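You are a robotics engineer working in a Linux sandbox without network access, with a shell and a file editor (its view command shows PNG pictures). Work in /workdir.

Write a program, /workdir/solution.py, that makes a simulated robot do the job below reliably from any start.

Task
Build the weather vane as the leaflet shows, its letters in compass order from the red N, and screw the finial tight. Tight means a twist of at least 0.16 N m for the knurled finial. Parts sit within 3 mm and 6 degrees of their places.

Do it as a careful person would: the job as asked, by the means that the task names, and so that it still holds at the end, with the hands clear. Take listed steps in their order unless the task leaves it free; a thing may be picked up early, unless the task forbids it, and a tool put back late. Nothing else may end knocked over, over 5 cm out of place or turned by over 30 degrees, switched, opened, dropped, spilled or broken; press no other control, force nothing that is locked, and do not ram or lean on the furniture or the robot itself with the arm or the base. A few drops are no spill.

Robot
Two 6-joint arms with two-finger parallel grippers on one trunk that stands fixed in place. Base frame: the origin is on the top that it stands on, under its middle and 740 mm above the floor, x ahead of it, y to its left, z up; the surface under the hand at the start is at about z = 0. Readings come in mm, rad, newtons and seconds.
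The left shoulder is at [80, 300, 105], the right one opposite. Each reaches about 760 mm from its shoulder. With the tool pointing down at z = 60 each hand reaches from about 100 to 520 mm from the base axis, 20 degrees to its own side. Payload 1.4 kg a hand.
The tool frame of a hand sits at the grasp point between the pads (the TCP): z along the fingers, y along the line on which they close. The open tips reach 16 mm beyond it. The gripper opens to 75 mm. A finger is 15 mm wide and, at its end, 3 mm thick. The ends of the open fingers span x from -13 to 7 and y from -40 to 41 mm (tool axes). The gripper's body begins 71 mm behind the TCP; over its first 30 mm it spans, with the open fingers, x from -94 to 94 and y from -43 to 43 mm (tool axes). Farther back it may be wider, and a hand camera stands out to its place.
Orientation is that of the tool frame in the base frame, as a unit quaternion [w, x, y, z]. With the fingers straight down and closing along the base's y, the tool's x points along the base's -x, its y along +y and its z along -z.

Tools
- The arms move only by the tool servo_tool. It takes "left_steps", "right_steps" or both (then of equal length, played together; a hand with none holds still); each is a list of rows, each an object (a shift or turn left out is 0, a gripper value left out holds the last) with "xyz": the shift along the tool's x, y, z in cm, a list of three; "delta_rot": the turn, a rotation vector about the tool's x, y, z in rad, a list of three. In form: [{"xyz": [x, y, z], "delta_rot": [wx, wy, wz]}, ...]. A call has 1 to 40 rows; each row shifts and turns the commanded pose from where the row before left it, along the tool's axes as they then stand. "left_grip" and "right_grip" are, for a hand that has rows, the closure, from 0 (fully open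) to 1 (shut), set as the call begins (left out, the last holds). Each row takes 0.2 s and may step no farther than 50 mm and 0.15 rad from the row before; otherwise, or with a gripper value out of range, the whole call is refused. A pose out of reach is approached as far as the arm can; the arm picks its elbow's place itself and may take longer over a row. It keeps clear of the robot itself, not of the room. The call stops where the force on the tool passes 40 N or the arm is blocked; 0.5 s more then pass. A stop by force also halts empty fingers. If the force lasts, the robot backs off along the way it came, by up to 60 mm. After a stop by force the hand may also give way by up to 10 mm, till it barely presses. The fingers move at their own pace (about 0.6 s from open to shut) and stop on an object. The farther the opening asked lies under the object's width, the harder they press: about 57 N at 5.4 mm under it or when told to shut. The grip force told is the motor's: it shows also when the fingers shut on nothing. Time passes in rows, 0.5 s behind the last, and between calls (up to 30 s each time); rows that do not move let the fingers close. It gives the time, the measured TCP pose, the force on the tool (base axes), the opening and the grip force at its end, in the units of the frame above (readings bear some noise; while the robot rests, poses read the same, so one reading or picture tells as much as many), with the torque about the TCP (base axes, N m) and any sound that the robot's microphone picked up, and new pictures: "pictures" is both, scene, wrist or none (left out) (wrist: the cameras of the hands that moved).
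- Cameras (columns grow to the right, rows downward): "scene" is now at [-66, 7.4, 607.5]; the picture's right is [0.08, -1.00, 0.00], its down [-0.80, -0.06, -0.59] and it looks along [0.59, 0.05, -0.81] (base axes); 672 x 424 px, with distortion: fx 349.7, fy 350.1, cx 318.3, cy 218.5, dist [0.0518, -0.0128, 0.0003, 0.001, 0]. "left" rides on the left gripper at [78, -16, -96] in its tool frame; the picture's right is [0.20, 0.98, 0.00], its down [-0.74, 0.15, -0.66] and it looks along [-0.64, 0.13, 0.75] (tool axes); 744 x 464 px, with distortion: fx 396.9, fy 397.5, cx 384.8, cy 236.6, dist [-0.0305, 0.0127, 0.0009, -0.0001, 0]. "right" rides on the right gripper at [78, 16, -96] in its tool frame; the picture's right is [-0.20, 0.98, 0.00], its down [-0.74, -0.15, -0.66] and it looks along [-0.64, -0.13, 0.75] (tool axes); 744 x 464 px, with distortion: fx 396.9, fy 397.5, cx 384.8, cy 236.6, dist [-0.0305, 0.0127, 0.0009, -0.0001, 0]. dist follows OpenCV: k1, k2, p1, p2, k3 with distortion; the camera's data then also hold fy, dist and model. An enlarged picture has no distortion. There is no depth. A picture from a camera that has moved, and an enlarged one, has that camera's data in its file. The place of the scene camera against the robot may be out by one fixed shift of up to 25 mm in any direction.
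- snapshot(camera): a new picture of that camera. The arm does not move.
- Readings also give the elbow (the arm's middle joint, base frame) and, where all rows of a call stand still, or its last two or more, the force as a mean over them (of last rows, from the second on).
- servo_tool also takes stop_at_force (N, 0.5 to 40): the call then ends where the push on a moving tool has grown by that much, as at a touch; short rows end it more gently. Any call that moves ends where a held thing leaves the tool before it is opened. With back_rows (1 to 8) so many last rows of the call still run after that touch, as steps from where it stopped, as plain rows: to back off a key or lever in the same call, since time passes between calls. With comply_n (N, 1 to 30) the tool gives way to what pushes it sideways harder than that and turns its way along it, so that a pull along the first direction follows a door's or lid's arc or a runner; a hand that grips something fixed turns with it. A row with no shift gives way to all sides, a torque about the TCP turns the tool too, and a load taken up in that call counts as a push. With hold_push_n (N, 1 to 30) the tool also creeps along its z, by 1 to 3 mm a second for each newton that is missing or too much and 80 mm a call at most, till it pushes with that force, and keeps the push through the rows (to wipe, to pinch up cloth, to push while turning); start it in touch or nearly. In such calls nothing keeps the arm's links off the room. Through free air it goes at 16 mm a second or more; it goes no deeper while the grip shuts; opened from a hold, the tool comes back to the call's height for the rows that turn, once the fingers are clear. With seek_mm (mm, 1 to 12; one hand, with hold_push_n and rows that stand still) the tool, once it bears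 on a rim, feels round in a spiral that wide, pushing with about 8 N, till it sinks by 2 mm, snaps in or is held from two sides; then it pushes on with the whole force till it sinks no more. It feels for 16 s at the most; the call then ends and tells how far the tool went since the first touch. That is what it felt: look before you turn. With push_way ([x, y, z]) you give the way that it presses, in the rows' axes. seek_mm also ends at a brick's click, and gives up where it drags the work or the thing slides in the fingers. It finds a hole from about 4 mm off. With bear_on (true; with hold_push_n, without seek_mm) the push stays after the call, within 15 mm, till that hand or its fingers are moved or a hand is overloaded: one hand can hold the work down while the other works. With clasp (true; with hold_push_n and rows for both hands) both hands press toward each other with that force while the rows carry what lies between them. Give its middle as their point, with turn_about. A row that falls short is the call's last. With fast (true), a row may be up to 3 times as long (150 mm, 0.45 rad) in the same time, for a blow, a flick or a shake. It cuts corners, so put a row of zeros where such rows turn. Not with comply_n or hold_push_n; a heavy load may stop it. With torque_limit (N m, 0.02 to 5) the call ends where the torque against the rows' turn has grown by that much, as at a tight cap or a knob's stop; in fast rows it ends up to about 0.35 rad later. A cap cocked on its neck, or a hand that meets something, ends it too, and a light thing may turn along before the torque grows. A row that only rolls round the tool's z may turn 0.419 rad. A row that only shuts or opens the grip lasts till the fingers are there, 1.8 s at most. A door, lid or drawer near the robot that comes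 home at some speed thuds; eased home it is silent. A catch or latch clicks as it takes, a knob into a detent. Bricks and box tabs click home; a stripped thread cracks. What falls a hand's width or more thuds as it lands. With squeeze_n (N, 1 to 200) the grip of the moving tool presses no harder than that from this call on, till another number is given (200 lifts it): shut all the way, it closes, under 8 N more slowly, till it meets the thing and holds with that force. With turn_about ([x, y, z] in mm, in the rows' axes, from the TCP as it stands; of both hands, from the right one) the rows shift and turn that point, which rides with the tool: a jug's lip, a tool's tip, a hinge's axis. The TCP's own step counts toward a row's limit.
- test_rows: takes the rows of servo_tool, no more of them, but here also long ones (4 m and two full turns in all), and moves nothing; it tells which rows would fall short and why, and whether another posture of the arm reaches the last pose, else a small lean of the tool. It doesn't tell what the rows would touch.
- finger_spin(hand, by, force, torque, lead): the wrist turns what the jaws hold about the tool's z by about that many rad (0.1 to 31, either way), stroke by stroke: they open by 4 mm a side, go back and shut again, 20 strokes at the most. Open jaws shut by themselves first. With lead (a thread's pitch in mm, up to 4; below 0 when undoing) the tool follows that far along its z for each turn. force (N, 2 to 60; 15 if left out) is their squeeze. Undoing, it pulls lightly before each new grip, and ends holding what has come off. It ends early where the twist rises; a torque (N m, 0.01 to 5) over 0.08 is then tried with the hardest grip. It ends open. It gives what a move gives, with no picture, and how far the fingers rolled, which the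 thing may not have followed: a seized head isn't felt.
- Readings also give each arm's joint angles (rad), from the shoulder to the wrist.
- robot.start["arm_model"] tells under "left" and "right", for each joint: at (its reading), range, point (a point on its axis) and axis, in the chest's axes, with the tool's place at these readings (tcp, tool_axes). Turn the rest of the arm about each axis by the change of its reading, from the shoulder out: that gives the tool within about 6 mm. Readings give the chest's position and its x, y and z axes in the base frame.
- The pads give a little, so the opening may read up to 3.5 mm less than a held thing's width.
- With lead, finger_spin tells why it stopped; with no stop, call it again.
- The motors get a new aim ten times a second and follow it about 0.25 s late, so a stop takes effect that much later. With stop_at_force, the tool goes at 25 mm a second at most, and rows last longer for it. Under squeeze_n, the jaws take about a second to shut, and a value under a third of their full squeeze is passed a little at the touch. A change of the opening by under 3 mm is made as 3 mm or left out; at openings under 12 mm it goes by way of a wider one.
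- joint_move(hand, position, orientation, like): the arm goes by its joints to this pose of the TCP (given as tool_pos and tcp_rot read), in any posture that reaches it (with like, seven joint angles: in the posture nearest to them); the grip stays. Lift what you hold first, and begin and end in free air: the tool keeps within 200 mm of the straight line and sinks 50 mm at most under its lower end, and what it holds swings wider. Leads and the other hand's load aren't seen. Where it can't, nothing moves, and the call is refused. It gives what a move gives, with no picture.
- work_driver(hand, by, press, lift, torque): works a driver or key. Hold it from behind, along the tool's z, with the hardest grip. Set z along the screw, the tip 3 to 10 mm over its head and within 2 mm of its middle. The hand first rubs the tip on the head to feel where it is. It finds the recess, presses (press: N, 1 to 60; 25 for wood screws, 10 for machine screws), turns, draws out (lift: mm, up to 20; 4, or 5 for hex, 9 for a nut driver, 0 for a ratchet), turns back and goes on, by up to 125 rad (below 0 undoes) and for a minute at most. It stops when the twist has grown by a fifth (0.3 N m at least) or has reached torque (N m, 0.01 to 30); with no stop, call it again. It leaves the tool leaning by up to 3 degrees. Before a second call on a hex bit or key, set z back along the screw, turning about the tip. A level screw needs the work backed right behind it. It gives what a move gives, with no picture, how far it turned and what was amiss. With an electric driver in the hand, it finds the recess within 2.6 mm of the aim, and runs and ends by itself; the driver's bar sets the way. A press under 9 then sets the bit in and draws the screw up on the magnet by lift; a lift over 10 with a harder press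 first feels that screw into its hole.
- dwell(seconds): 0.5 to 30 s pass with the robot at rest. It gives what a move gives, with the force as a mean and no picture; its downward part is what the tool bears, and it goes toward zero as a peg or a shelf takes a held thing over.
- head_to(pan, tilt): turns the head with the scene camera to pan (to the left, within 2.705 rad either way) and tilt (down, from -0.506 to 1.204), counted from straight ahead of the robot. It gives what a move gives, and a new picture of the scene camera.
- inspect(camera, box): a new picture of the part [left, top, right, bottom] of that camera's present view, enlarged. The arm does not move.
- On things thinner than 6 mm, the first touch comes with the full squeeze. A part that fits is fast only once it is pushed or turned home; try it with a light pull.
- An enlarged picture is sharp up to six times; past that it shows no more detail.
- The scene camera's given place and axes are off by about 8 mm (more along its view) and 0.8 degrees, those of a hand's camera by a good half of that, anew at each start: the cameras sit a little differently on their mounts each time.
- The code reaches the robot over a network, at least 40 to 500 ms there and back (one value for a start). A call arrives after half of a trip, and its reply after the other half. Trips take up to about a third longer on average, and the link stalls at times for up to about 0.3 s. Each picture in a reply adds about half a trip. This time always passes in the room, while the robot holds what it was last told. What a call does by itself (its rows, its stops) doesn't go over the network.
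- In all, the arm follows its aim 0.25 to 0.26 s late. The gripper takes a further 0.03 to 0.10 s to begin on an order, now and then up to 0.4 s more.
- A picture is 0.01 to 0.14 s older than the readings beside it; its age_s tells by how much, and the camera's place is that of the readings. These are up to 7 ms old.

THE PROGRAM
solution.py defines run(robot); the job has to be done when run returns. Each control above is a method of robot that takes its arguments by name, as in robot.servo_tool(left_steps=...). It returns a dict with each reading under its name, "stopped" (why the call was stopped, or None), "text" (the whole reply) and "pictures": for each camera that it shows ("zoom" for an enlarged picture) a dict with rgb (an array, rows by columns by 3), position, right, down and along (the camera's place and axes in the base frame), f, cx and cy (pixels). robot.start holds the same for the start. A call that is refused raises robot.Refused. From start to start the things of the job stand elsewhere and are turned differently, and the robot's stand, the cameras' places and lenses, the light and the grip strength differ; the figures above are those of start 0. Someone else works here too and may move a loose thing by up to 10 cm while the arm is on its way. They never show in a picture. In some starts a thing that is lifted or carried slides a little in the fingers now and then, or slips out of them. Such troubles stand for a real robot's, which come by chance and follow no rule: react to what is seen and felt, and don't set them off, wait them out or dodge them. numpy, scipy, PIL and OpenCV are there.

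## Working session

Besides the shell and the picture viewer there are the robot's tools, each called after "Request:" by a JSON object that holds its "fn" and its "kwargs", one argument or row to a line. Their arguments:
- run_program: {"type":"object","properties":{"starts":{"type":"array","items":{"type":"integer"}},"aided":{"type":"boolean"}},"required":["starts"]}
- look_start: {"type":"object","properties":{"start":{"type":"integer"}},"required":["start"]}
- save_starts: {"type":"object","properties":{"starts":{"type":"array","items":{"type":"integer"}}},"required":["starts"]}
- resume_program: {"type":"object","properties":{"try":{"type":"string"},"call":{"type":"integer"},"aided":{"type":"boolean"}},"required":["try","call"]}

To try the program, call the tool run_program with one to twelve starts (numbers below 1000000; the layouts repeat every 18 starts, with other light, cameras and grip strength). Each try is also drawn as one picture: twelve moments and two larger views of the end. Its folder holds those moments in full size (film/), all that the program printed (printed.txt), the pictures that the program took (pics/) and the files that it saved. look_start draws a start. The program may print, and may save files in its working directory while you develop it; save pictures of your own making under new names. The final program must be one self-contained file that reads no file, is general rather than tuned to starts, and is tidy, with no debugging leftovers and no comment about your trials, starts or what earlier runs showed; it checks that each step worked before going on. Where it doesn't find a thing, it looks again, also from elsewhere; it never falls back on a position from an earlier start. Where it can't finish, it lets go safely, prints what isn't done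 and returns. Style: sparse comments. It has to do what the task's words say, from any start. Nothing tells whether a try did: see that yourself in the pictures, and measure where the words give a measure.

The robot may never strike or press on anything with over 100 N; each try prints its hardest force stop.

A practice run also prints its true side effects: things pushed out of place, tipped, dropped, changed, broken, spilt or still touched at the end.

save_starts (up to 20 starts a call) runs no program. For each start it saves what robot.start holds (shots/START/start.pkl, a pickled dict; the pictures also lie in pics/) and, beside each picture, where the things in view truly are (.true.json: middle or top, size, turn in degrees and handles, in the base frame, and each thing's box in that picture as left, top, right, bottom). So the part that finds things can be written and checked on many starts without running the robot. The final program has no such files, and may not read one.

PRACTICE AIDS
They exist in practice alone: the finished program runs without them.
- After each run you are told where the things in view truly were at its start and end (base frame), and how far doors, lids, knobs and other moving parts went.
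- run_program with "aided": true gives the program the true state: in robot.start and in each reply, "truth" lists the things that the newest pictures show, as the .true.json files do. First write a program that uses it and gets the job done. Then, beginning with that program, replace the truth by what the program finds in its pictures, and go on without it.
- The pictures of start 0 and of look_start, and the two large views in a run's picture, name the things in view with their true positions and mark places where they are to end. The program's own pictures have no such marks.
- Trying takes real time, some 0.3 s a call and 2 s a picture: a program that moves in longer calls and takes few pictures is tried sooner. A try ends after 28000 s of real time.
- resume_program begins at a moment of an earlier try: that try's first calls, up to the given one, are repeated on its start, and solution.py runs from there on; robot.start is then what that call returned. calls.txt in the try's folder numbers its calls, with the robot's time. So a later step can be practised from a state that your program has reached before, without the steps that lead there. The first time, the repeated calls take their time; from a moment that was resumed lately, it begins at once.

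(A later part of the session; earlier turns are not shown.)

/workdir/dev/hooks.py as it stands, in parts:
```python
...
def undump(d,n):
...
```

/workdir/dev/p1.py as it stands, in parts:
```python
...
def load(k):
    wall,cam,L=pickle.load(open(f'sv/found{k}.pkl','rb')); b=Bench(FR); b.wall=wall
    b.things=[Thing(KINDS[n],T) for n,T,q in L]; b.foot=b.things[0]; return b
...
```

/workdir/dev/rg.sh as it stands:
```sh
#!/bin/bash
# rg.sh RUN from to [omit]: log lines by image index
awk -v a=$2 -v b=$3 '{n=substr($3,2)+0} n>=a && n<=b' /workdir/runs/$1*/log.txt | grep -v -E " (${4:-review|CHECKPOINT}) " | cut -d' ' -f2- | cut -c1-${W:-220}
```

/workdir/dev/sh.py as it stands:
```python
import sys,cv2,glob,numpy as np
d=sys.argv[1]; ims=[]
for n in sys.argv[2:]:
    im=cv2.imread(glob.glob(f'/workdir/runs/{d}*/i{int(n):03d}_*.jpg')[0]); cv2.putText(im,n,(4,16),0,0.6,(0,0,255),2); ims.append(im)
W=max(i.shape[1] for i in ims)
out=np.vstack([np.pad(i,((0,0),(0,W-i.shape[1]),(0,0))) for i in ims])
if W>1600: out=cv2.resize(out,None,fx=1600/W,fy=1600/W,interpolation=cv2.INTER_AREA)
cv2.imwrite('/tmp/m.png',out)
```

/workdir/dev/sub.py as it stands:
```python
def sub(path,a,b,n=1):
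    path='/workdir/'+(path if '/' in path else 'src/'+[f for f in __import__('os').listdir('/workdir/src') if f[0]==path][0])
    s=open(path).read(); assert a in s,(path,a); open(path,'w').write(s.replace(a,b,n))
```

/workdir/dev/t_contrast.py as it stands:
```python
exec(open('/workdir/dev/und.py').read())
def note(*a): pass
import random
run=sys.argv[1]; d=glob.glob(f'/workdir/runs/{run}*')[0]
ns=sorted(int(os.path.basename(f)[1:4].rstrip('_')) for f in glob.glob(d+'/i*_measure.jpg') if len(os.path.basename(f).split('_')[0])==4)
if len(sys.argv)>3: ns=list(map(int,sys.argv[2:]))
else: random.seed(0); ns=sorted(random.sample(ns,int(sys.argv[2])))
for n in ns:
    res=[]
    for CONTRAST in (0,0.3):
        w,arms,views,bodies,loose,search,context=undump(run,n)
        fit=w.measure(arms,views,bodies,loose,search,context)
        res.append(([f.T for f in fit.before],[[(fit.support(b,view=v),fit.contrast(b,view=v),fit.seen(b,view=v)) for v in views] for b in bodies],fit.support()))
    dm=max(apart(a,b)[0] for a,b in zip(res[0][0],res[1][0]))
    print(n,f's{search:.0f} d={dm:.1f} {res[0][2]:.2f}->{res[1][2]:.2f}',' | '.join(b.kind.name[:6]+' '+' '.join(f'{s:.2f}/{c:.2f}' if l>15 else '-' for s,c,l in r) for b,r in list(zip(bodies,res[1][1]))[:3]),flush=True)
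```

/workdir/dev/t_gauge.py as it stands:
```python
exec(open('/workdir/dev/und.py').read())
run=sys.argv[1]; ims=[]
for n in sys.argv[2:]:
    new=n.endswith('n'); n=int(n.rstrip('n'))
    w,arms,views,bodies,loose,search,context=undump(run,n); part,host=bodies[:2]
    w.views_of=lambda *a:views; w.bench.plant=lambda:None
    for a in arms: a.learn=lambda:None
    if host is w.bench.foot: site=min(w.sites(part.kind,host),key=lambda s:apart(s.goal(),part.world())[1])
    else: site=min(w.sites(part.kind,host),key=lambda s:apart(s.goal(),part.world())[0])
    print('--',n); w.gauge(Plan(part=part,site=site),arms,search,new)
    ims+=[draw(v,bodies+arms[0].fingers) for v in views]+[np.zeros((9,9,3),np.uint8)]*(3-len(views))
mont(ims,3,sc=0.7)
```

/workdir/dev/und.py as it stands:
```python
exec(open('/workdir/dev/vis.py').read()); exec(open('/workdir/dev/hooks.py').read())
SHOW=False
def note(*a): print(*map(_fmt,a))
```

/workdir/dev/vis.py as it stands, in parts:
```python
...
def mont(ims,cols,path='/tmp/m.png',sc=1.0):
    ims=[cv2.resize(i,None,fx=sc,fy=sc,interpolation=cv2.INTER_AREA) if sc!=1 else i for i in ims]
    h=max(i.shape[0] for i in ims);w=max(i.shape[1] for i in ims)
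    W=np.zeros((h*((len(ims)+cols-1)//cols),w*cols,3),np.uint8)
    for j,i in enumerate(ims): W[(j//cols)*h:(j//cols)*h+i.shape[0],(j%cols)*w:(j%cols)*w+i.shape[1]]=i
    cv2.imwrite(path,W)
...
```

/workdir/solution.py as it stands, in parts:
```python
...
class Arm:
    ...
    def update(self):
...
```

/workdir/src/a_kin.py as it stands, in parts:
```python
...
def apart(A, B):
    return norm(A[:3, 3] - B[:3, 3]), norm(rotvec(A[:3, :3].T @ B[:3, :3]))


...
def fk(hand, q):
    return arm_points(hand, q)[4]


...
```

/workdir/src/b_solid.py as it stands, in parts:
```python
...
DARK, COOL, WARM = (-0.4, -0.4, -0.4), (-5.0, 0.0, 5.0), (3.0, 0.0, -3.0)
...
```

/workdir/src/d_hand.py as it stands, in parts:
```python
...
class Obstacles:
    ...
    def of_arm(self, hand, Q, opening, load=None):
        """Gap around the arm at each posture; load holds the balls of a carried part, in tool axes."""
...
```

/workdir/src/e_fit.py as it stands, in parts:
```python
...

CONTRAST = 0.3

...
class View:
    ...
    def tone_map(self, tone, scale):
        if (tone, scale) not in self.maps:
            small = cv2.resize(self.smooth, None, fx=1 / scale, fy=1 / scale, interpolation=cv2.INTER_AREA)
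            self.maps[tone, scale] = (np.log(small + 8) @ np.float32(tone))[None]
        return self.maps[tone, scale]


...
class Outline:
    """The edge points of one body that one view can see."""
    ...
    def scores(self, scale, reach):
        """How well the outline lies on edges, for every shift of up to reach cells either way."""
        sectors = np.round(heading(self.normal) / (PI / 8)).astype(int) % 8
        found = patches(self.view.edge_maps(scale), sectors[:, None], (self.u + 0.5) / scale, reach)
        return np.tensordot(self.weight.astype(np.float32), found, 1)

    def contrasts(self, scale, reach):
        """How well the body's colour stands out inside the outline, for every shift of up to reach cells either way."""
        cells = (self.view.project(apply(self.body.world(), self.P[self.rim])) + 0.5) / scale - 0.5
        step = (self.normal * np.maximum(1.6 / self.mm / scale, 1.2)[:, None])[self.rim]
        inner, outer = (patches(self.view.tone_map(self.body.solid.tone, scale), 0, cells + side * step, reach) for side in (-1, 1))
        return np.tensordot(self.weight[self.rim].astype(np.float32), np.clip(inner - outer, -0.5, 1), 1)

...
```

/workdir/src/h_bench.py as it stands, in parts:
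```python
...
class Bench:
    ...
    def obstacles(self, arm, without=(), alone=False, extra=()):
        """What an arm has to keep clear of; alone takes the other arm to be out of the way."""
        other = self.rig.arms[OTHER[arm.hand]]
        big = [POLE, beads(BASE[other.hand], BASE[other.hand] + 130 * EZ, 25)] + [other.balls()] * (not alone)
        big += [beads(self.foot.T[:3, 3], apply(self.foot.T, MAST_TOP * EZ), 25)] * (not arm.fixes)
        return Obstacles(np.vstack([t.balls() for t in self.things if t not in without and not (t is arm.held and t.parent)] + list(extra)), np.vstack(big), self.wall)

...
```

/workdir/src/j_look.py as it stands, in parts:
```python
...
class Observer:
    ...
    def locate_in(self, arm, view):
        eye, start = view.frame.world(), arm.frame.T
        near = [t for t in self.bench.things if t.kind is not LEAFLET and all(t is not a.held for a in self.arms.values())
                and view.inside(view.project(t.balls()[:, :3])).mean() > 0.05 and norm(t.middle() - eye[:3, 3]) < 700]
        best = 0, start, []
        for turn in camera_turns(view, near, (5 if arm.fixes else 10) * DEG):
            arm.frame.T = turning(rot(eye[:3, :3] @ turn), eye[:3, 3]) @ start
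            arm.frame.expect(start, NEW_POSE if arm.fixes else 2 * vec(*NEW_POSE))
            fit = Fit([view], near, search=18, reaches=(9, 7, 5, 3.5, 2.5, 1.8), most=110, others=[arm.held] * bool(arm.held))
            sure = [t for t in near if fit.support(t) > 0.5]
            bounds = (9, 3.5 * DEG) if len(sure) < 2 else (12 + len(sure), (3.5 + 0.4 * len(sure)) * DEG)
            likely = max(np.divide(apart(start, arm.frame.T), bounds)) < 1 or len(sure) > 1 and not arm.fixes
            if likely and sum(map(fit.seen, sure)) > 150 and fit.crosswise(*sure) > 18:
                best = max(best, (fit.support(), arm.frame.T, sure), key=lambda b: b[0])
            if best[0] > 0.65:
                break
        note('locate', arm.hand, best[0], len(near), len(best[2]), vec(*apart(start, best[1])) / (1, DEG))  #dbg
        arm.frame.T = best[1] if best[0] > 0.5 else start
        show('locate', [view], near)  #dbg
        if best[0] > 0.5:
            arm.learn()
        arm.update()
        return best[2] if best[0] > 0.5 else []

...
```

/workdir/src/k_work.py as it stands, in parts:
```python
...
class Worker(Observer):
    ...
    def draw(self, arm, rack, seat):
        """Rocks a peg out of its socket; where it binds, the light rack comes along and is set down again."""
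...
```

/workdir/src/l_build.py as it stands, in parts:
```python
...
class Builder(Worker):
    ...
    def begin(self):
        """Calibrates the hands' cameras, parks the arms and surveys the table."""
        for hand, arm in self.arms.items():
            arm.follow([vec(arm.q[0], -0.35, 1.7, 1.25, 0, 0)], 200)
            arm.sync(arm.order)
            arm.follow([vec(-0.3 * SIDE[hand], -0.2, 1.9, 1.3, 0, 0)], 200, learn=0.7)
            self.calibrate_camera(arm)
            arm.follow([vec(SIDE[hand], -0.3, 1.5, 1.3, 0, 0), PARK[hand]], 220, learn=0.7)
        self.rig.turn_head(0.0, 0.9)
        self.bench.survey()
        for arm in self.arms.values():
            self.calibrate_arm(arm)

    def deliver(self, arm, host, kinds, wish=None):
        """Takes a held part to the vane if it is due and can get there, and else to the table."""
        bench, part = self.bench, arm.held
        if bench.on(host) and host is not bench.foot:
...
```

View /tmp/m.png

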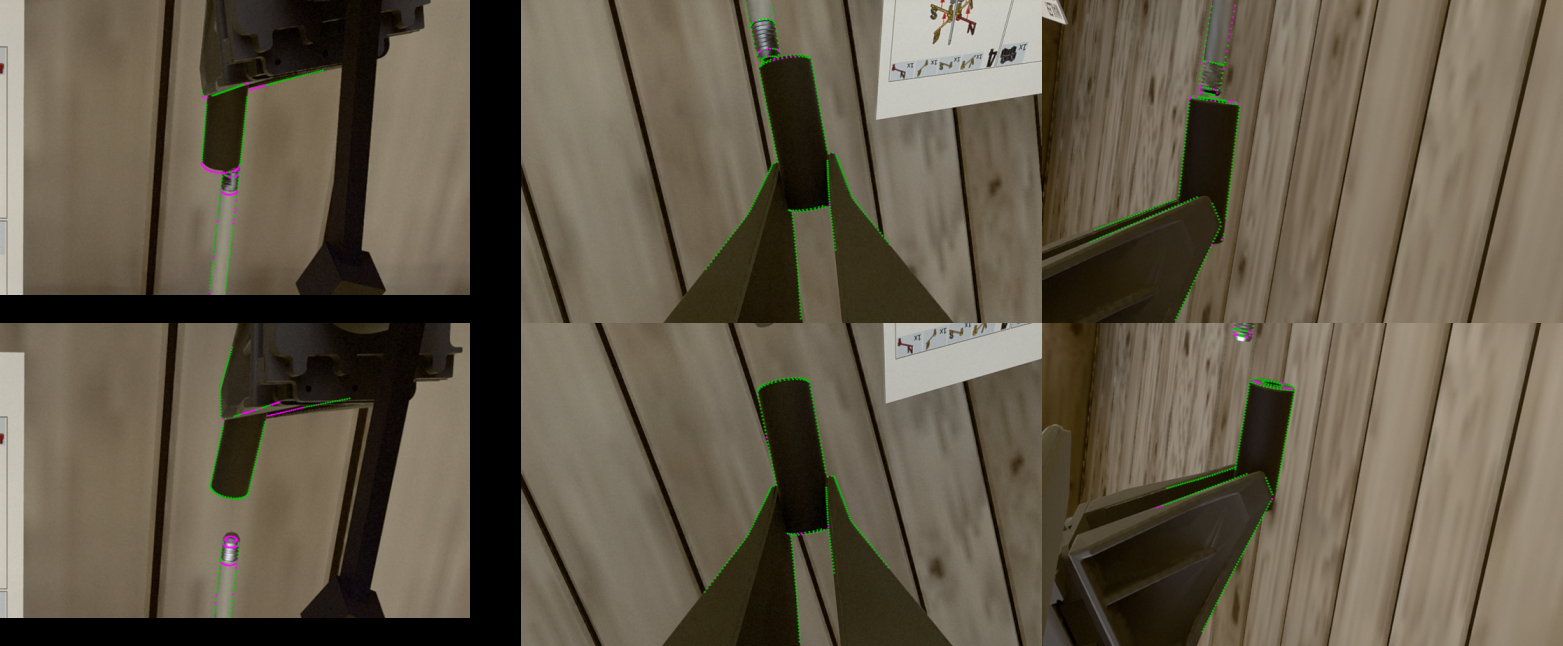

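```bash
cd /workdir; cat > /tmp/e.py <<'EOF'
exec(open('/workdir/dev/sub.py').read())
sub('l', '''                for arm in self.arms.values():
                    arm.fumbles += 1
                    if learnt[arm][0] and self.bench.obstacles(arm).of_arm(arm.hand, arm.q[None], arm.opening, arm.load())[0] > 12:
                        arm.fixes, arm.bias = learnt[arm]
''', '''                for arm in self.arms.values():
                    arm.fumbles += 1
                    if learnt[arm][0]:
                        arm.fixes, arm.bias = learnt[arm]
                        arm.update()
''')
EOF
python /tmp/e.py; for k in 48 49 50 52; do echo == $k; grep -E " (TROUBLE|STOP|STALL|END|PLAN) " runs/033_start$k/log.txt | cut -c1-110 | grep -B1 -E "TROUBLE|STOP|STALL|END" | grep -v "^--"; done
```

```text
== 48
709s c483 i224 PLAN three-way hub right slide 5.54 14.6 0 0
738s c516 i239 STALL 89.5 84.6
743s c519 i240 STALL 89.8 83.5
861s c622 i278 PLAN wind cup right lay 19.9 41.6 0 0
871s c635 i289 TROUBLE the fingers missed the wind cup
892s c652 i292 PLAN wind cup right lay 20.3 41.6 0 0
906s c671 i302 TROUBLE the fingers missed the wind cup
1079s c763 i344 PLAN wind cup right lay 22.1 41.6 0 0
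1097s c776 i348 TROUBLE the fingers missed the wind cup
1350s c927 i406 PLAN wind cup right peg 9.38 41.6 0 0
1361s c943 i411 TROUBLE the fingers missed the wind cup
1381s c961 i414 PLAN wind cup right peg 11.3 41.6 0 0
1402s c981 i419 STOP stopped in row 10 (right hand): the held thing left the tool; the commanded pose is now t
1402s c982 i419 TROUBLE the right arm did not get where it was sent: stopped in row 10 (right hand): the held 
1543s c1081 i457 PLAN wind cup right peg 22.4 6 0 0
1580s c1114 i473 TROUBLE the wind cup sits badly in the fingers
1612s c1141 i477 PLAN wind cup right peg 12.7 6 0 0
1650s c1185 i491 STOP stopped in row 1 (right hand): the held thing left the tool; the commanded pose is now t
1650s c1186 i491 TROUBLE the right arm did not get where it was sent: stopped in row 1 (right hand): the held 
1675s c1205 i494 PLAN wind cup left lay 77.5 41.6 0 0
1682s c1211 i497 TROUBLE the wind cup lies otherwise than was thought
1964s c1452 i580 PLAN brass sleeve right slide 3.56 18 0 0
2013s c1497 i597 STALL 21.2 12
2061s c1532 i617 PLAN fish pointer right slide 17.2 6 13 0
2077s c1548 i626 STOP stopped in row 6 (right hand): the held thing left the tool; the commanded pose is now t
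2078s c1549 i626 TROUBLE the right arm did not get where it was sent: stopped in row 6 (right hand): the held 
2161s c1620 i658 PLAN finial right screw 7.52 28 0 0
2635s c1818 i692 STOP stopped in row 5 (right hand): the torque grew by the amount asked; the commanded pose i
2642s c1826 i693 STOP stopped in row 4 (right hand): the torque grew by the amount asked; the commanded pose i
2651s c1834 i694 STOP stopped in row 14 (right hand): the torque grew by the amount asked; the commanded pose 
2658s c1842 i695 STOP stopped in row 4 (right hand): the torque grew by the amount asked; the commanded pose i
2675s c1863 i697 END None 2975.4
== 49
244s c117 i37 PLAN four-way hub right slide 10.5 14.6 0 0
343s c205 i118 TROUBLE the four-way hub is not seen in the fingers
519s c336 i170 PLAN north letter left peg 3.28 6 0 0
535s c349 i178 TROUBLE the north letter is not where it was
897s c624 i301 PLAN long sleeve left slide 3.04 18 13.8 0
931s c665 i314 STALL 139.8 134
1415s c996 i435 PLAN brass sleeve right slide 4.64 18 0 0
1462s c1048 i452 STALL 48 43.3
1471s c1054 i454 STALL 34.1 25
1483s c1063 i458 STALL 7.16 -1.2
1494s c1073 i461 PLAN fish pointer left slide 9.67 6 0 0
1557s c1141 i500 TROUBLE the fish pointer sits badly in the fingers
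1561s c1143 i500 STOP None [1.78 0.08 1.16 1.17 0.09 0.1] [1.93 -0.02 1.33 1.13 0.1 0.15] (-0.16 -0.04 0.07) t
1562s c1144 i500 TROUBLE the left arm did not get where it was sent: it was held back
1667s c1243 i536 PLAN finial right screw 5.84 28 0 0
2029s c1433 i583 STOP stopped in row 40 (left hand): the torque grew by the amount asked; the commanded pose i
2122s c1504 i591 END None 2446.4
== 50
254s c115 i40 PLAN four-way hub left slide 9.46 14.6 0 0
259s c119 i43 TROUBLE the four-way hub is not where it was
570s c346 i146 PLAN north letter left peg 4.96 6 0 0
639s c398 i175 STALL 2.79 -1.2
812s c524 i222 PLAN long sleeve right slide 2.99 18 13.8 0
847s c559 i234 STALL 139.2 135.1
1569s c1038 i426 PLAN finial left screw 11.4 28 0 0
1961s c1224 i455 STOP stopped in row 27 (left hand): the torque grew by the amount asked; the commanded pose i
1971s c1232 i456 STOP stopped in row 5 (left hand): the torque grew by the amount asked; the commanded pose is
1980s c1240 i457 STOP stopped in row 6 (left hand): the torque grew by the amount asked; the commanded pose is
1989s c1248 i458 STOP stopped in row 6 (left hand): the torque grew by the amount asked; the commanded pose is
2011s c1270 i460 END None 2460.1
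== 52
250s c110 i35 PLAN four-way hub left lay 16.8 14.6 0 0
255s c115 i38 TROUBLE the four-way hub is not where it was
1089s c777 i352 PLAN wind cup right peg 14.9 41.6 0 0
1155s c821 i367 TROUBLE no hand gets at the wind cup
1184s c838 i370 TROUBLE no hand gets at the wind cup
1212s c854 i373 TROUBLE no hand gets at the wind cup
1363s c938 i402 PLAN wind cup right peg 37.6 6 0 0
1372s c947 i406 TROUBLE the wind cup lies otherwise than was thought
1384s c963 i407 TROUBLE no hand gets at the wind cup
1402s c978 i410 TROUBLE no hand gets at the wind cup
1428s c994 i413 TROUBLE no hand gets at the wind cup
1449s c1010 i416 TROUBLE no hand gets at the wind cup
1471s c1027 i419 TROUBLE no hand gets at the wind cup
1474s c1028 i419 END no hand gets at the wind cup 1560.7
```

```bash
cd /workdir; W=170 bash dev/rg.sh 033_start49 52 145 'review|CHECKPOINT|measure' | head -60; python dev/sh.py 033_start49 62 87 125
```

```text
c143 i54 off [2.44 -0.99 15.2] [-1.47 -3.36 -0.78]
c147 i57 off [2.05 -1.39 7.15] [0.62 0.66 -0.65]
c151 i60 off [-0.66 -0.63 7.59] [0.8 -0.11 -0.82]
c155 i63 off [-1.81 -1.09 7.36] [-0.05 0.42 0.82]
c159 i66 off [-0.46 -0.42 7.19] [0.08 1.19 -0.18]
c163 i69 off [-2 0.62 7.32] [1.29 3.23 0.06]
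c167 i72 off [-2.82 0.76 7.12] [0.76 2.24 0.24]
c171 i75 off [-5.53 1.57 7.41] [1.22 2.81 0.71]
c173 i75 locate right 0.66 3 2 [14.4 6.3]
c174 i76 locate left 0.7 1 1 [4.6 2.39]
c175 i77 plant (0.93) 632.3 [-1.57 -0.36]
c178 i86 off [2.65 0.69 8.72] [-0.08 -1.18 -0.43]
c182 i89 off [-1.28 0.16 8.83] [0.5 0.78 0.46]
c186 i92 off [-0.06 -0.78 9.13] [0.66 0.53 -0.05]
c190 i95 off [-1.37 -0.53 10.2] [2.46 2.32 -0.07]
c194 i98 off [-5.4 -0.21 8.59] [0.19 3.85 0.68]
c196 i98 locate right 0.56 4 2 [21.3 6.1]
c197 i99 locate left 0.9 1 1 [8.88 2.34]
c198 i100 plant (0.92) 632.3 [-0.9 -0.17]
c202 i109 plant (0.92) 628.1 [0.07 0.02]
c205 i118 TROUBLE the four-way hub is not seen in the fingers
c222 i119 DELIVER slide 5.54 0
c222 i119 post left 0 
c225 i119 locate right 0 1 0 [0 0]
c227 i120 plant (0.91) 533.4 [0.03 -0]
c229 i129 off [-3.61 -1.85 3.24] [1.06 -3.6 -3.1]
c232 i132 off [0.99 0.78 3.87] [-0.3 -0.34 -0.01]
c235 i135 off [0.09 0.25 4.58] [0.53 -0.12 0.19]
c238 i138 off [-2.29 0.45 3.99] [-0.35 1.8 -0.82]
c241 i139 off [0.15 0.03 1.08] [-0.33 2.28 -5.17]
c244 i140 off [-4.36 -0.75 1.01] [-0.72 1.27 -0.04]
c246 i140 locate right 0 1 0 [0 0]
c247 i141 plant (0.92) 545 [-0.13 0.07]
c249 i142 off [-0.53 2.11 12.9] [-0.13 0.44 -0.82]
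c252 i143 off [-0.02 0.35 4.24] [0.22 -0.14 -0.43]
c255 i144 off [-1.06 -0.03 0.96] [-0.33 1.01 -0.61]
c258 i145 off [-3.15 -2.61 0.99] [-0.82 1.68 0.49]
c260 i145 locate right 0 1 0 [0 0]
```

View /tmp/m.png

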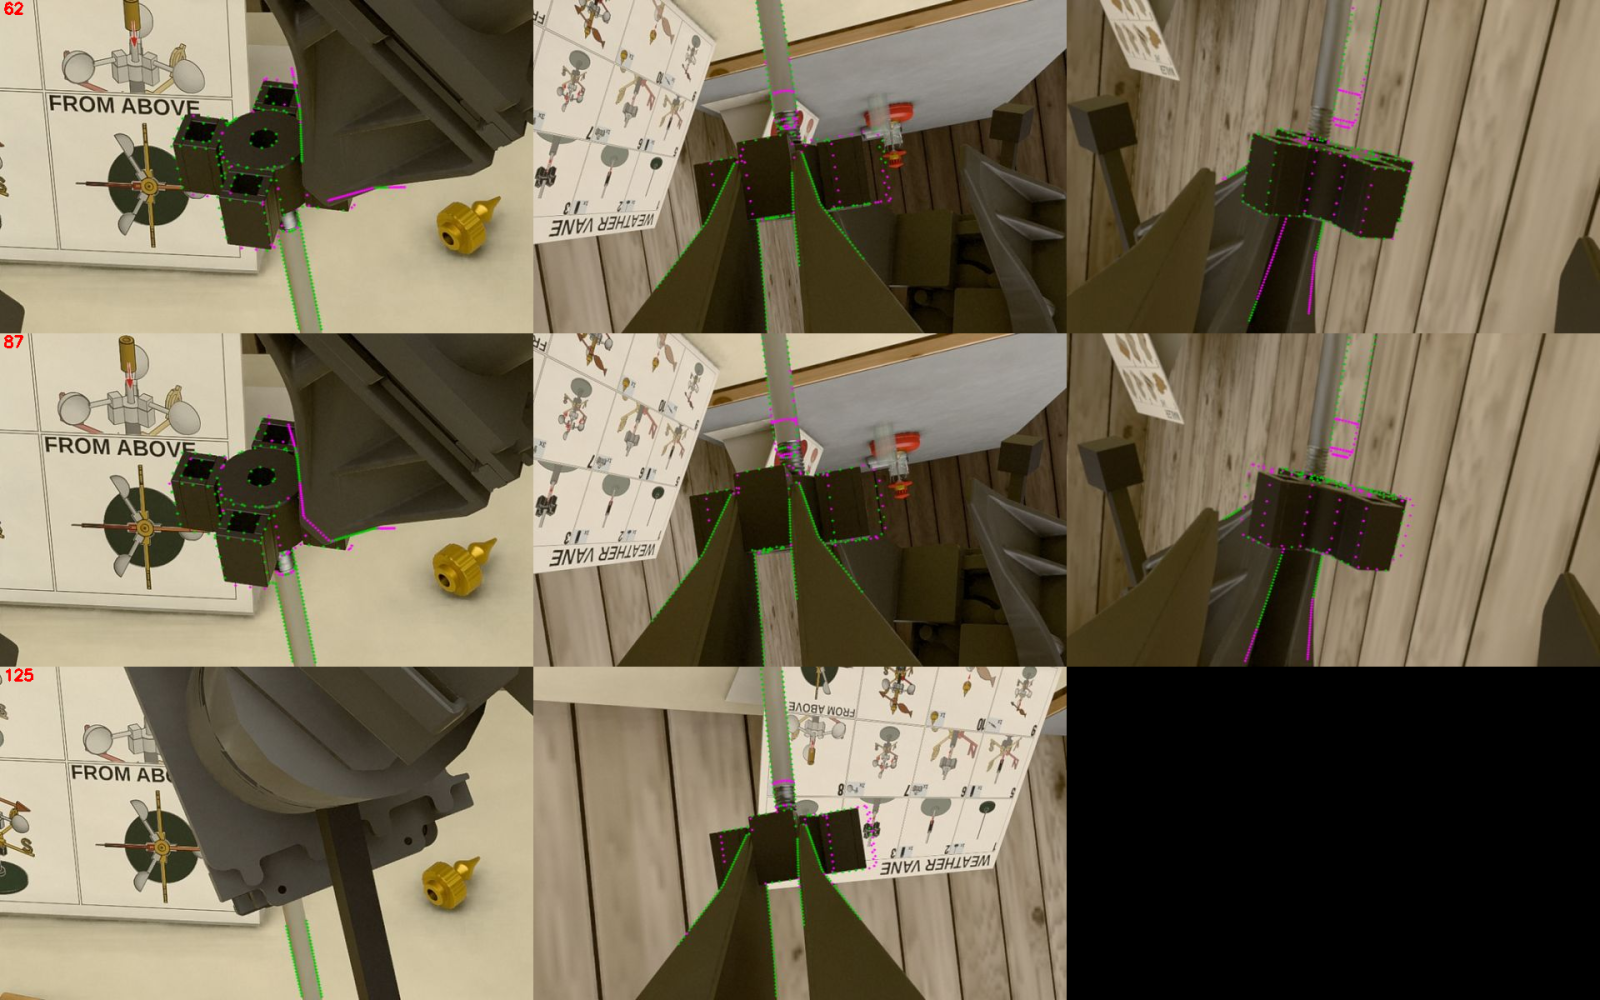

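```bash
cd /workdir; cat > /tmp/e.py <<'EOF'
exec(open('/workdir/dev/sub.py').read())
sub('j', '''            likely = max(np.divide(apart(start, arm.frame.T), bounds)) < 1 or len(sure) > 1 and not arm.fixes
            if likely and sum''', '''            likely = any(max(np.divide(apart(T, arm.frame.T), bounds)) < 1 for T in (start, fk(arm.hand, arm.read + arm.bias)))
            if (likely or len(sure) > 1 and not arm.fixes) and sum''')
EOF
python /tmp/e.py; W=230 bash dev/rg.sh 033_start49 37 54 'review|CHECKPOINT' | head -30; python dev/t_contrast.py 033_start49 38 39 40;  python dev/t_gauge.py 033_start49 45n 77n 120n | cut -c1-200 | grep -B3 -E "^off"
```

```text
c117 i37 seated long sleeve 0.87 [-0.07 0.17 0.04] [-0.07 -0.39 -0.74]
c117 i37 PLAN four-way hub right slide 10.5 14.6 0 0
c117 i37 post left 3 6.21
c119 i37 locate left 0.8 1 1 [8.44 3.48]
c121 i38 measure ((foot (0.88/259 0.80/194)) (long s (0.00/0 0.00/0))) ([1.59 -0.09 1.91 0.98] [0.23 0.01 0 0])
c123 i39 locate right 0.66 9 5 [8.88 0.38]
c125 i40 measure ((four-w (0.92/478 0.90/300))) ([-0.06 -0.7 -0.68 0.17] [-0.04 -0.03 -0.43 0.36])
c128 i41 measure ((four-w (0.90/435 0.92/283))) ([-0.42 -0.37 -0.98 0.53] [0.04 -0.01 -0.11 0.23])
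c131 i42 measure ((four-w (0.92/436 0.92/286))) ([-0.08 -0.12 0.27 0.21] [0.06 -0.03 -0.17 0.12])
c131 i43 pick miss [0.41 0.47 -0.76]
c133 i43 width 14.3 [-1.07 -1.43 0.24]
c136 i43 measure ((four-w (0.93/331 0.94/200))) ([-0.89 -1.15 -1.63 0.43] [0.09 0.04 0.83 0.76])
c136 i44 DELIVER slide 4.34 0
c136 i44 post left 3 4.01
c138 i44 locate right 0.64 5 3 [5.31 0.98]
c140 i45 plant (0.93) 632.3 [-0.22 -0.03]
c143 i45 measure ((four-w (0.67/317 0.84/200 0.57/365)) (foot (0.93/100 0.33/119 0.43/91)) (long s (0.00/0 0.00/0 0.00/0))) ([-4.46 1.37 6.78 4.8] [1.98 0.24 2.63 1.59] [0.31 0.05 0 0] [0.05 0.13 -0.1 1.25])
c143 i46 measure ((four-w (0.82/327 0.87/200 0.38/372)) (foot (0.88/102 0.78/120 0.39/102)) (long s (0.00/0 0.00/0 0.00/0))) ([0.49 3.32 1.23 2.08] [4.25 5.75 1.03 4.95] [-0.04 -0.06 -0 0] [0.55 0.2 -0.79 1.53])
c143 i47 measure ((four-w (0.81/323 0.87/200 0.43/372)) (foot (0.88/102 0.71/120 0.37/100)) (long s (0.00/0 0.00/0 0.00/0))) ([-0.44 2.92 2.3 2.54] [5.05 4.79 2.24 4.31] [-0.01 -0.04 -0 0] [0.44 0.19 -0.62 1.52])
c143 i48 measure ((four-w (0.75/305 0.86/212 0.54/371)) (foot (0.90/100 0.51/121 0.33/96)) (long s (0.00/0 0.00/0 0.00/0))) ([-2.51 1.72 4.77 3.92] [10.1 0.41 4.95 4.1] [0.07 -0.02 0 0] [-2.41 0.26 -0.1 5.15])
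c143 i49 measure ((four-w (0.84/327 0.82/205 0.35/372)) (foot (0.90/102 0.83/122 0.38/101)) (long s (0.00/0 0.00/0 0.00/0))) ([1.24 3.52 0.37 2.19] [0.91 7.46 -7.3 6.44] [0.35 0.05 0 0] [2.8 0.19 -0.27 5.34])
c143 i50 measure ((four-w (0.87/326 0.81/199 0.40/368)) (foot (0.90/103 0.84/122 0.39/106)) (long s (0.00/0 0.00/0 0.00/0))) ([1.78 3.77 -0.05 1.3] [8.7 5.1 5.11 6.57] [0.35 0.05 0 0] [0.61 2.24 -0.87 5.35])
c143 i51 measure ((four-w (0.75/313 0.52/212 0.64/372)) (foot (0.92/100 0.70/119 0.51/87)) (long s (0.00/0 0.00/0 0.00/0))) ([-3.78 1.1 6.05 6.58] [3.84 -4.95 0.87 3.76] [0.33 0.05 0 0] [-0.13 0.59 0.09 2.96])
c143 i52 measure ((four-w (0.71/308 0.61/201 0.57/373)) (foot (0.92/100 0.30/122 0.54/88)) (long s (0.00/0 0.00/0 0.00/0))) ([-4.87 0.43 7.41 6.05] [6.26 -3.72 -2.32 5.07] [0.3 0.05 0 0] [-1.16 1.02 0.98 5.91])
c143 i53 measure ((four-w (0.83/327 0.83/215 0.43/368)) (foot (0.88/102 0.80/120 0.37/106)) (long s (0.00/0 0.00/0 0.00/0))) ([0.71 3.38 0.95 2.2] [6.79 3.77 5.67 6.26] [0.08 -0.02 -0 0] [0.5 -0.15 -0.73 4.35])
c143 i54 off [2.44 -0.99 15.2] [-1.47 -3.36 -0.78]
c147 i54 measure ((four-w (0.77/339 0.52/216 0.63/376)) (foot (0.98/78 0.56/108 0.52/100)) (long s (0.00/0 0.00/0 0.00/0))) ([1.16 -2.39 -0.28 0.98] [0.39 -1.39 0.56 0.32] [0.16 0.03 0 0] [0.36 0.56 -0.43 0.35])
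[-55.7, 639.1, 279.1]
38 s7 d=4.3 0.81->0.82 foot 0.87/-0.06 0.81/0.11 | long s - -
39 s0 d=0.0 0.00->0.00 
40 s9 d=0.0 0.80->0.80 four-w 0.92/0.40 0.90/0.43
measure ((four-w (0.74/313 0.51/202 0.64/372)) (foot (0.92/100 0.73/119 0.49/87)) (long s (0.00/0 0.00/0 0.00/0))) ([-3.62 1.24 5.82 6.56] [4.07 -4.69 0.62 3.82] [0.34 0.06 0 0] [-0.12 0.5 0.03 2.92])
measure ((four-w (0.67/307 0.76/203 0.58/373)) (foot (0.92/100 0.33/120 0.57/88)) (long s (0.00/0 0.00/0 0.00/0))) ([-5.32 0.46 7.94 5.96] [6.19 -3.95 -3.67 5.94] [0.2 0.02 0 0] [-0.6 0.76 0.78 6.03])
measure ((four-w (0.83/327 0.83/215 0.43/368)) (foot (0.88/102 0.80/120 0.37/106)) (long s (0.00/0 0.00/0 0.00/0))) ([0.71 3.38 0.95 2.2] [6.79 3.77 5.67 6.26] [0.08 -0.02 -0 0] [0.5 -0.15 -0.73 4.35]
off [2.36 -0.82 15] [-1.59 -3.42 -0.76]
--
measure ((four-w (0.41/387 0.45/221 0.40/368)) (foot (0.95/110 0.78/128 0.68/134)) (long s (0.00/0 0.00/0 0.00/0))) ([0.92 -11.6 5.63 4.5] [12.4 -8.94 10 8.04] [-0.04 -0.06 -0 0] [-1.47 -1.74 1.38 2.8
measure ((four-w (0.74/347 0.50/225 0.34/372)) (foot (0.96/110 0.84/127 0.70/134)) (long s (0.00/0 0.00/0 0.00/0))) ([2.02 -11.3 3.77 3.59] [13.4 -14.3 8.15 7.17] [0.22 0.01 0 0] [-0.09 -1.63 -0.5 4.2
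measure ((four-w (0.17/379 0.38/235 0.41/303)) (foot (0.86/125 0.27/130 0.85/141)) (long s (0.00/0 0.00/0 0.00/0))) ([-1.08 -0.83 4.91 8.02] [3.61 1.05 -13.1 5.51] [-0 -0.04 0 0] [-3.15 0.83 2.07 2.47
off [-0.04 5.57 3.95] [0.24 -0.19 -0.33]
--
measure ((four-w (0.00/0 0.36/220)) (foot (1.00/64 0.85/128)) (long s (0.00/0 0.00/0))) ([2.09 3.11 -1.52 0.4] [0 -0.05 0 0] [-0.62 -0.11 0.2 2.27])
measure ((four-w (0.00/0 0.35/204)) (foot (1.00/64 0.82/128)) (long s (0.00/0 0.00/0))) ([2.19 3.16 0.53 0.59] [-0 -0.05 -0 0] [-0.04 -0.03 -0.11 2.4])
measure ((four-w (0.00/0 0.43/163)) (foot (1.00/64 0.88/126)) (long s (0.00/0 0.00/0))) ([1.79 3.03 -2.04 0.41] [0 -0.05 0 0] [1.16 -0.16 -0.23 4.69])
off [-3.61 -1.85 3.24] [1.06 -3.6 -3.1]
```

View /tmp/m.png

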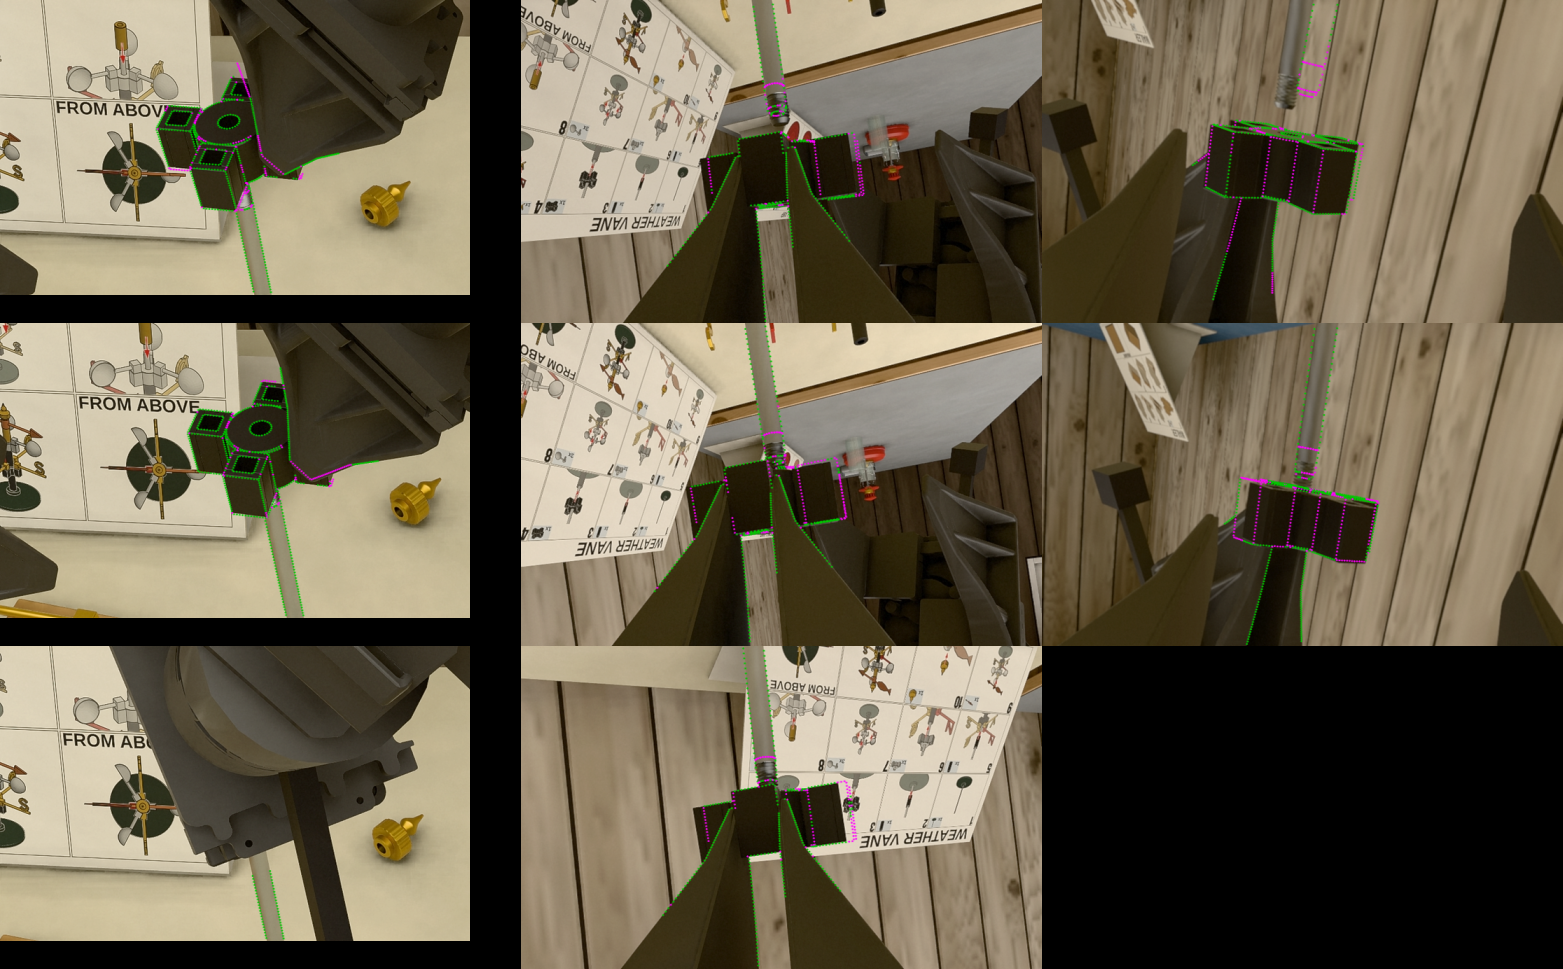

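```bash
cd /workdir; cat > /tmp/t.py <<'EOF'
exec(open('/workdir/dev/und.py').read())
ims=[]
for run,n in (('033_start49',45),('033_start49',38),('033_start51',18)):
    w,arms,views,bodies,loose,search,context=undump(run,n)
    v=views[-1]; foot=w.bench.foot
    ims.append(draw(v,bodies+(arms[0].fingers if n==45 else [])))
    o=Outline(v,foot,bodies,240); mm=np.median(o.mm); scale=int(np.clip(round(max(0.55,16/25)/mm),1,6)); reach=int(16/mm/scale)
    s,c=o.scores(scale,reach)/o.weight.sum(),o.contrasts(scale,reach)/o.weight.sum()
    print(mm,scale,reach); print(s[reach]); print(c[reach])
    t=v.tone_map(COOL,1)[0]; t=np.clip((t-np.median(t))*100+128,0,255).astype(np.uint8); ims.append(cv2.cvtColor(t,8))
mont(ims,2,sc=0.8)
EOF
python /tmp/t.py
```

```text
0.25544734603654234 3 20
[0.32 0.27 0.19 0.11 0.08 0.15 0.31 0.41 0.4  0.26 0.18 0.22 0.24 0.18 0.11 0.09 0.16 0.37 0.54 0.49 0.31 0.21 0.16 0.17 0.18 0.17 0.13 0.14 0.25 0.33 0.34 0.3  0.24 0.15 0.15 0.21 0.23 0.23 0.3
 0.34 0.35]
[ 0.16  0.42  0.39  0.32  0.2   0.15  0.23  0.3   0.33  0.34  0.13 -0.11 -0.16 -0.19 -0.19 -0.12  0.07  0.28  0.27  0.23  0.2   0.03 -0.1  -0.03  0.01  0.08  0.11  0.04 -0.13 -0.15 -0.19 -0.12  0.1
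  0.04 -0.06 -0.13 -0.14  0.03  0.12  0.03  0.02]
0.31576229954543944 2 25
[0.28 0.29 0.26 0.2  0.14 0.13 0.11 0.08 0.06 0.05 0.1  0.26 0.43 0.46 0.36 0.22 0.13 0.11 0.13 0.13 0.1  0.07 0.05 0.06 0.19 0.46 0.56 0.48 0.31 0.2  0.13 0.12 0.14 0.13 0.12 0.09 0.09 0.15 0.27
 0.32 0.31 0.28 0.21 0.11 0.09 0.12 0.16 0.16 0.13 0.18 0.27]
[-0.24 -0.21 -0.15 -0.04  0.12  0.24  0.23  0.18  0.18  0.26  0.33  0.44  0.47  0.45  0.42  0.34  0.13 -0.1  -0.18 -0.21 -0.2  -0.16 -0.12 -0.06  0.13  0.15  0.1   0.14  0.16  0.04 -0.05  0.01 -0.01
  0.01  0.07  0.09  0.05 -0.08 -0.12 -0.1  -0.13 -0.08  0.05  0.1  -0.03 -0.09 -0.13 -0.13 -0.05  0.12  0.13]
0.315457270774357 2 25
[0.28 0.35 0.3  0.16 0.07 0.07 0.08 0.07 0.06 0.12 0.21 0.26 0.28 0.28 0.29 0.26 0.14 0.06 0.08 0.11 0.12 0.11 0.12 0.16 0.2  0.23 0.25 0.28 0.28 0.18 0.09 0.11 0.14 0.14 0.13 0.12 0.1  0.07 0.07
 0.09 0.09 0.1  0.13 0.16 0.2  0.25 0.31 0.34 0.25 0.12 0.04]
[ 0.38  0.46  0.48  0.42  0.16  0.   -0.02 -0.03  0.01  0.11  0.18  0.34  0.22  0.15  0.08  0.05 -0.1  -0.06  0.01 -0.04 -0.06 -0.06 -0.09 -0.09 -0.08 -0.08 -0.13 -0.12 -0.07  0.08  0.13  0.06  0.13
  0.13  0.06 -0.03 -0.11 -0.21 -0.26 -0.21 -0.06  0.11  0.28  0.39  0.24 -0.05 -0.2  -0.23 -0.22 -0.12  0.04]
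```

View /tmp/m.png

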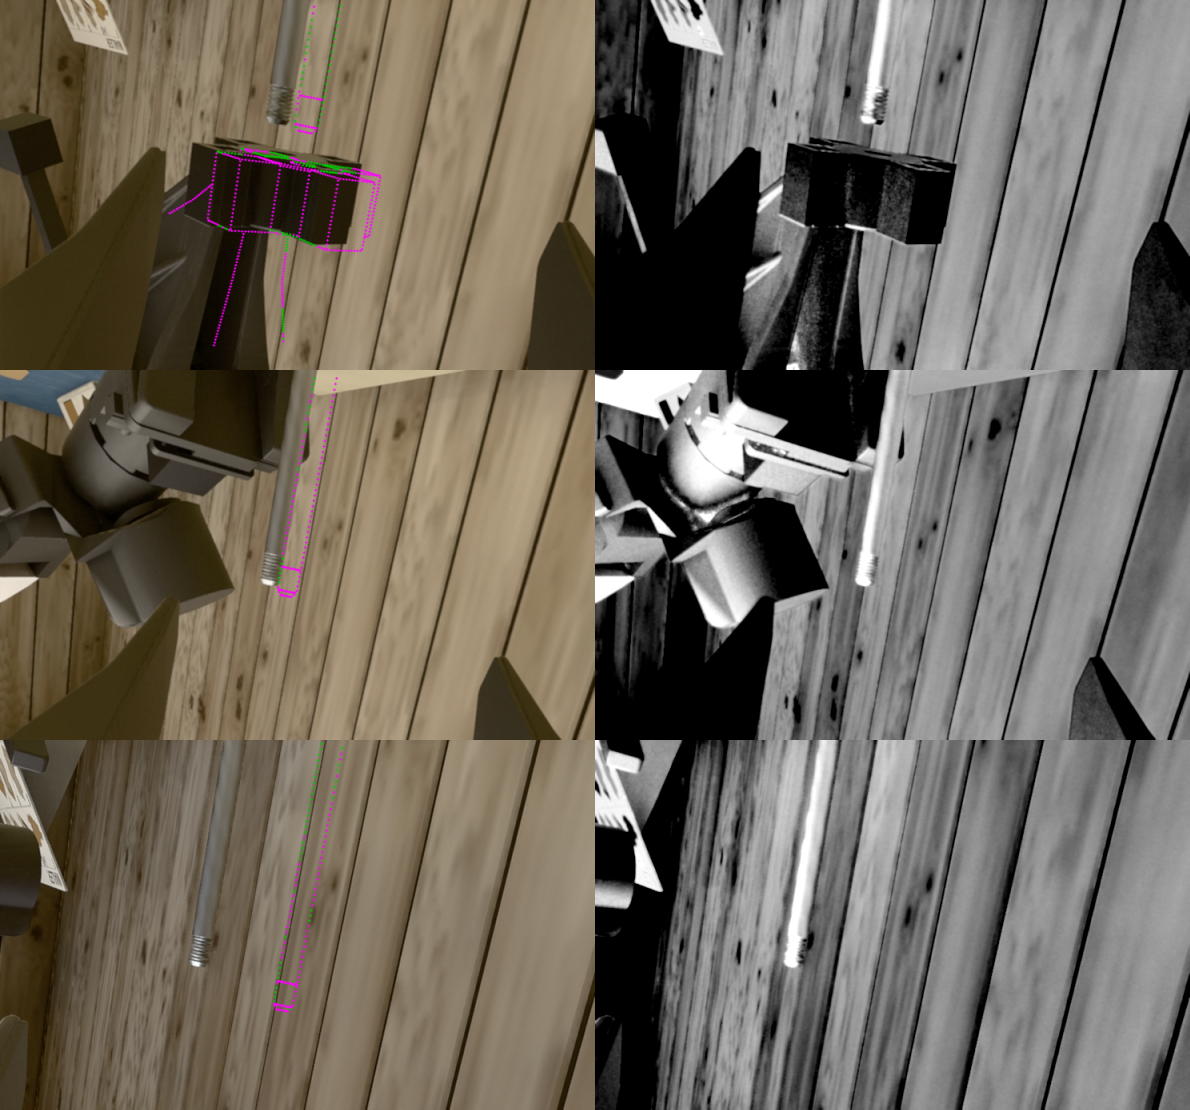

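```bash
cd /workdir; cat > /tmp/e.py <<'EOF'
exec(open('/workdir/dev/sub.py').read())
sub('e', "self.maps[tone, scale] = (np.log(small + 8) @ np.float32(tone))[None]", "self.maps[tone, scale] = cv2.dilate(np.log(small + 8) @ np.float32(tone), np.ones((3, 3)))[None]")
sub('e', "np.maximum(1.6 / self.mm / scale, 1.2)", "np.maximum(3.0 / self.mm / scale, 2.0)")
sub('e', "CONTRAST = 0.3", "CONTRAST = 0.4")
sub('dev/t_contrast.py', "(0,0.3)", "(0,0.4)")
EOF
python /tmp/e.py; python /tmp/t.py; python dev/t_contrast.py 033_start49 38 40 43 121; python dev/t_gauge.py 033_start49 45n | cut -c1-200
```

```text
0.25544734603654234 3 20
[0.32 0.27 0.19 0.11 0.08 0.15 0.31 0.41 0.4  0.26 0.18 0.22 0.24 0.18 0.11 0.09 0.16 0.37 0.54 0.49 0.31 0.21 0.16 0.17 0.18 0.17 0.13 0.14 0.25 0.33 0.34 0.3  0.24 0.15 0.15 0.21 0.23 0.23 0.3
 0.34 0.35]
[-0.08  0.17  0.43  0.7   0.83  0.81  0.76  0.61  0.51  0.45  0.22 -0.08 -0.17 -0.17 -0.17 -0.16 -0.12 -0.05  0.06  0.14  0.12  0.11  0.11  0.13  0.09  0.04  0.02 -0.07 -0.05 -0.03 -0.06 -0.14 -0.21
 -0.21 -0.2  -0.11 -0.12 -0.15 -0.13 -0.09 -0.07]
0.31576229954543944 2 25
[0.28 0.29 0.26 0.2  0.14 0.13 0.11 0.08 0.06 0.05 0.1  0.26 0.43 0.46 0.36 0.22 0.13 0.11 0.13 0.13 0.1  0.07 0.05 0.06 0.19 0.46 0.56 0.48 0.31 0.2  0.13 0.12 0.14 0.13 0.12 0.09 0.09 0.15 0.27
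 0.32 0.31 0.28 0.21 0.11 0.09 0.12 0.16 0.16 0.13 0.18 0.27]
[-0.27 -0.28 -0.29 -0.24 -0.12  0.18  0.39  0.51  0.67  0.7   0.68  0.62  0.58  0.54  0.52  0.49  0.33  0.08 -0.12 -0.19 -0.19 -0.18 -0.17 -0.1  -0.07 -0.02  0.04  0.05  0.05  0.07  0.09  0.11  0.1
  0.06  0.04  0.01 -0.08 -0.04  0.   -0.02 -0.05 -0.1  -0.17 -0.2  -0.2  -0.16 -0.08 -0.11 -0.14 -0.13 -0.13]
0.315457270774357 2 25
[0.28 0.35 0.3  0.16 0.07 0.07 0.08 0.07 0.06 0.12 0.21 0.26 0.28 0.28 0.29 0.26 0.14 0.06 0.08 0.11 0.12 0.11 0.12 0.16 0.2  0.23 0.25 0.28 0.28 0.18 0.09 0.11 0.14 0.14 0.13 0.12 0.1  0.07 0.07
 0.09 0.09 0.1  0.13 0.16 0.2  0.25 0.31 0.34 0.25 0.12 0.04]
[ 0.33  0.36  0.37  0.37  0.39  0.23  0.05  0.06  0.14  0.13  0.13  0.14  0.17  0.18  0.16  0.14  0.12  0.06 -0.02 -0.02 -0.02 -0.08 -0.12 -0.15 -0.14 -0.14 -0.13 -0.09 -0.07 -0.05 -0.02  0.05  0.03
 -0.02 -0.1  -0.14 -0.14 -0.15 -0.17 -0.1  -0.02 -0.12 -0.19 -0.13 -0.03  0.04  0.06  0.1   0.08 -0.01 -0.05]
38 s7 d=5.1 0.81->0.85 foot 0.88/0.17 0.90/0.58 | long s - -
40 s9 d=0.0 0.80->0.80 four-w 0.92/0.49 0.90/0.51
43 s10 d=0.0 0.94->0.94 four-w 0.93/0.51 0.94/0.58
121 s8 d=0.0 0.68->0.68 four-w - 0.40/0.38 | foot 1.00/0.03 0.90/-0.06 | long s - -
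-- 45
measure ((four-w (0.67/317 0.84/200 0.57/365)) (foot (0.93/100 0.33/119 0.43/91)) (long s (0.00/0 0.00/0 0.00/0))) ([-4.46 1.37 6.78 4.8] [1.98 0.24 2.63 1.59] [0.31 0.05 0 0] [0.05 0.13 -0.1 1.25])
measure ((four-w (0.81/323 0.85/200 0.42/372)) (foot (0.88/102 0.69/120 0.37/100)) (long s (0.00/0 0.00/0 0.00/0))) ([0.01 3.11 1.79 2.36] [4.61 5.26 2.09 4.59] [0.01 -0.04 -0 0] [0.49 0.21 -0.69 1.6]
measure ((four-w (0.81/336 0.80/204 0.71/368)) (foot (0.92/104 0.88/122 0.76/99)) (long s (0.00/0 0.00/0 0.00/0))) ([3.05 4.28 -1.2 1.23] [6.56 -2.8 4.72 3.95] [0.83 0.18 0 0] [0.69 -0.31 -1.32 0.77])
off [-0.6 4.32 9.37] [-0.42 -1.6 -1.08]
```

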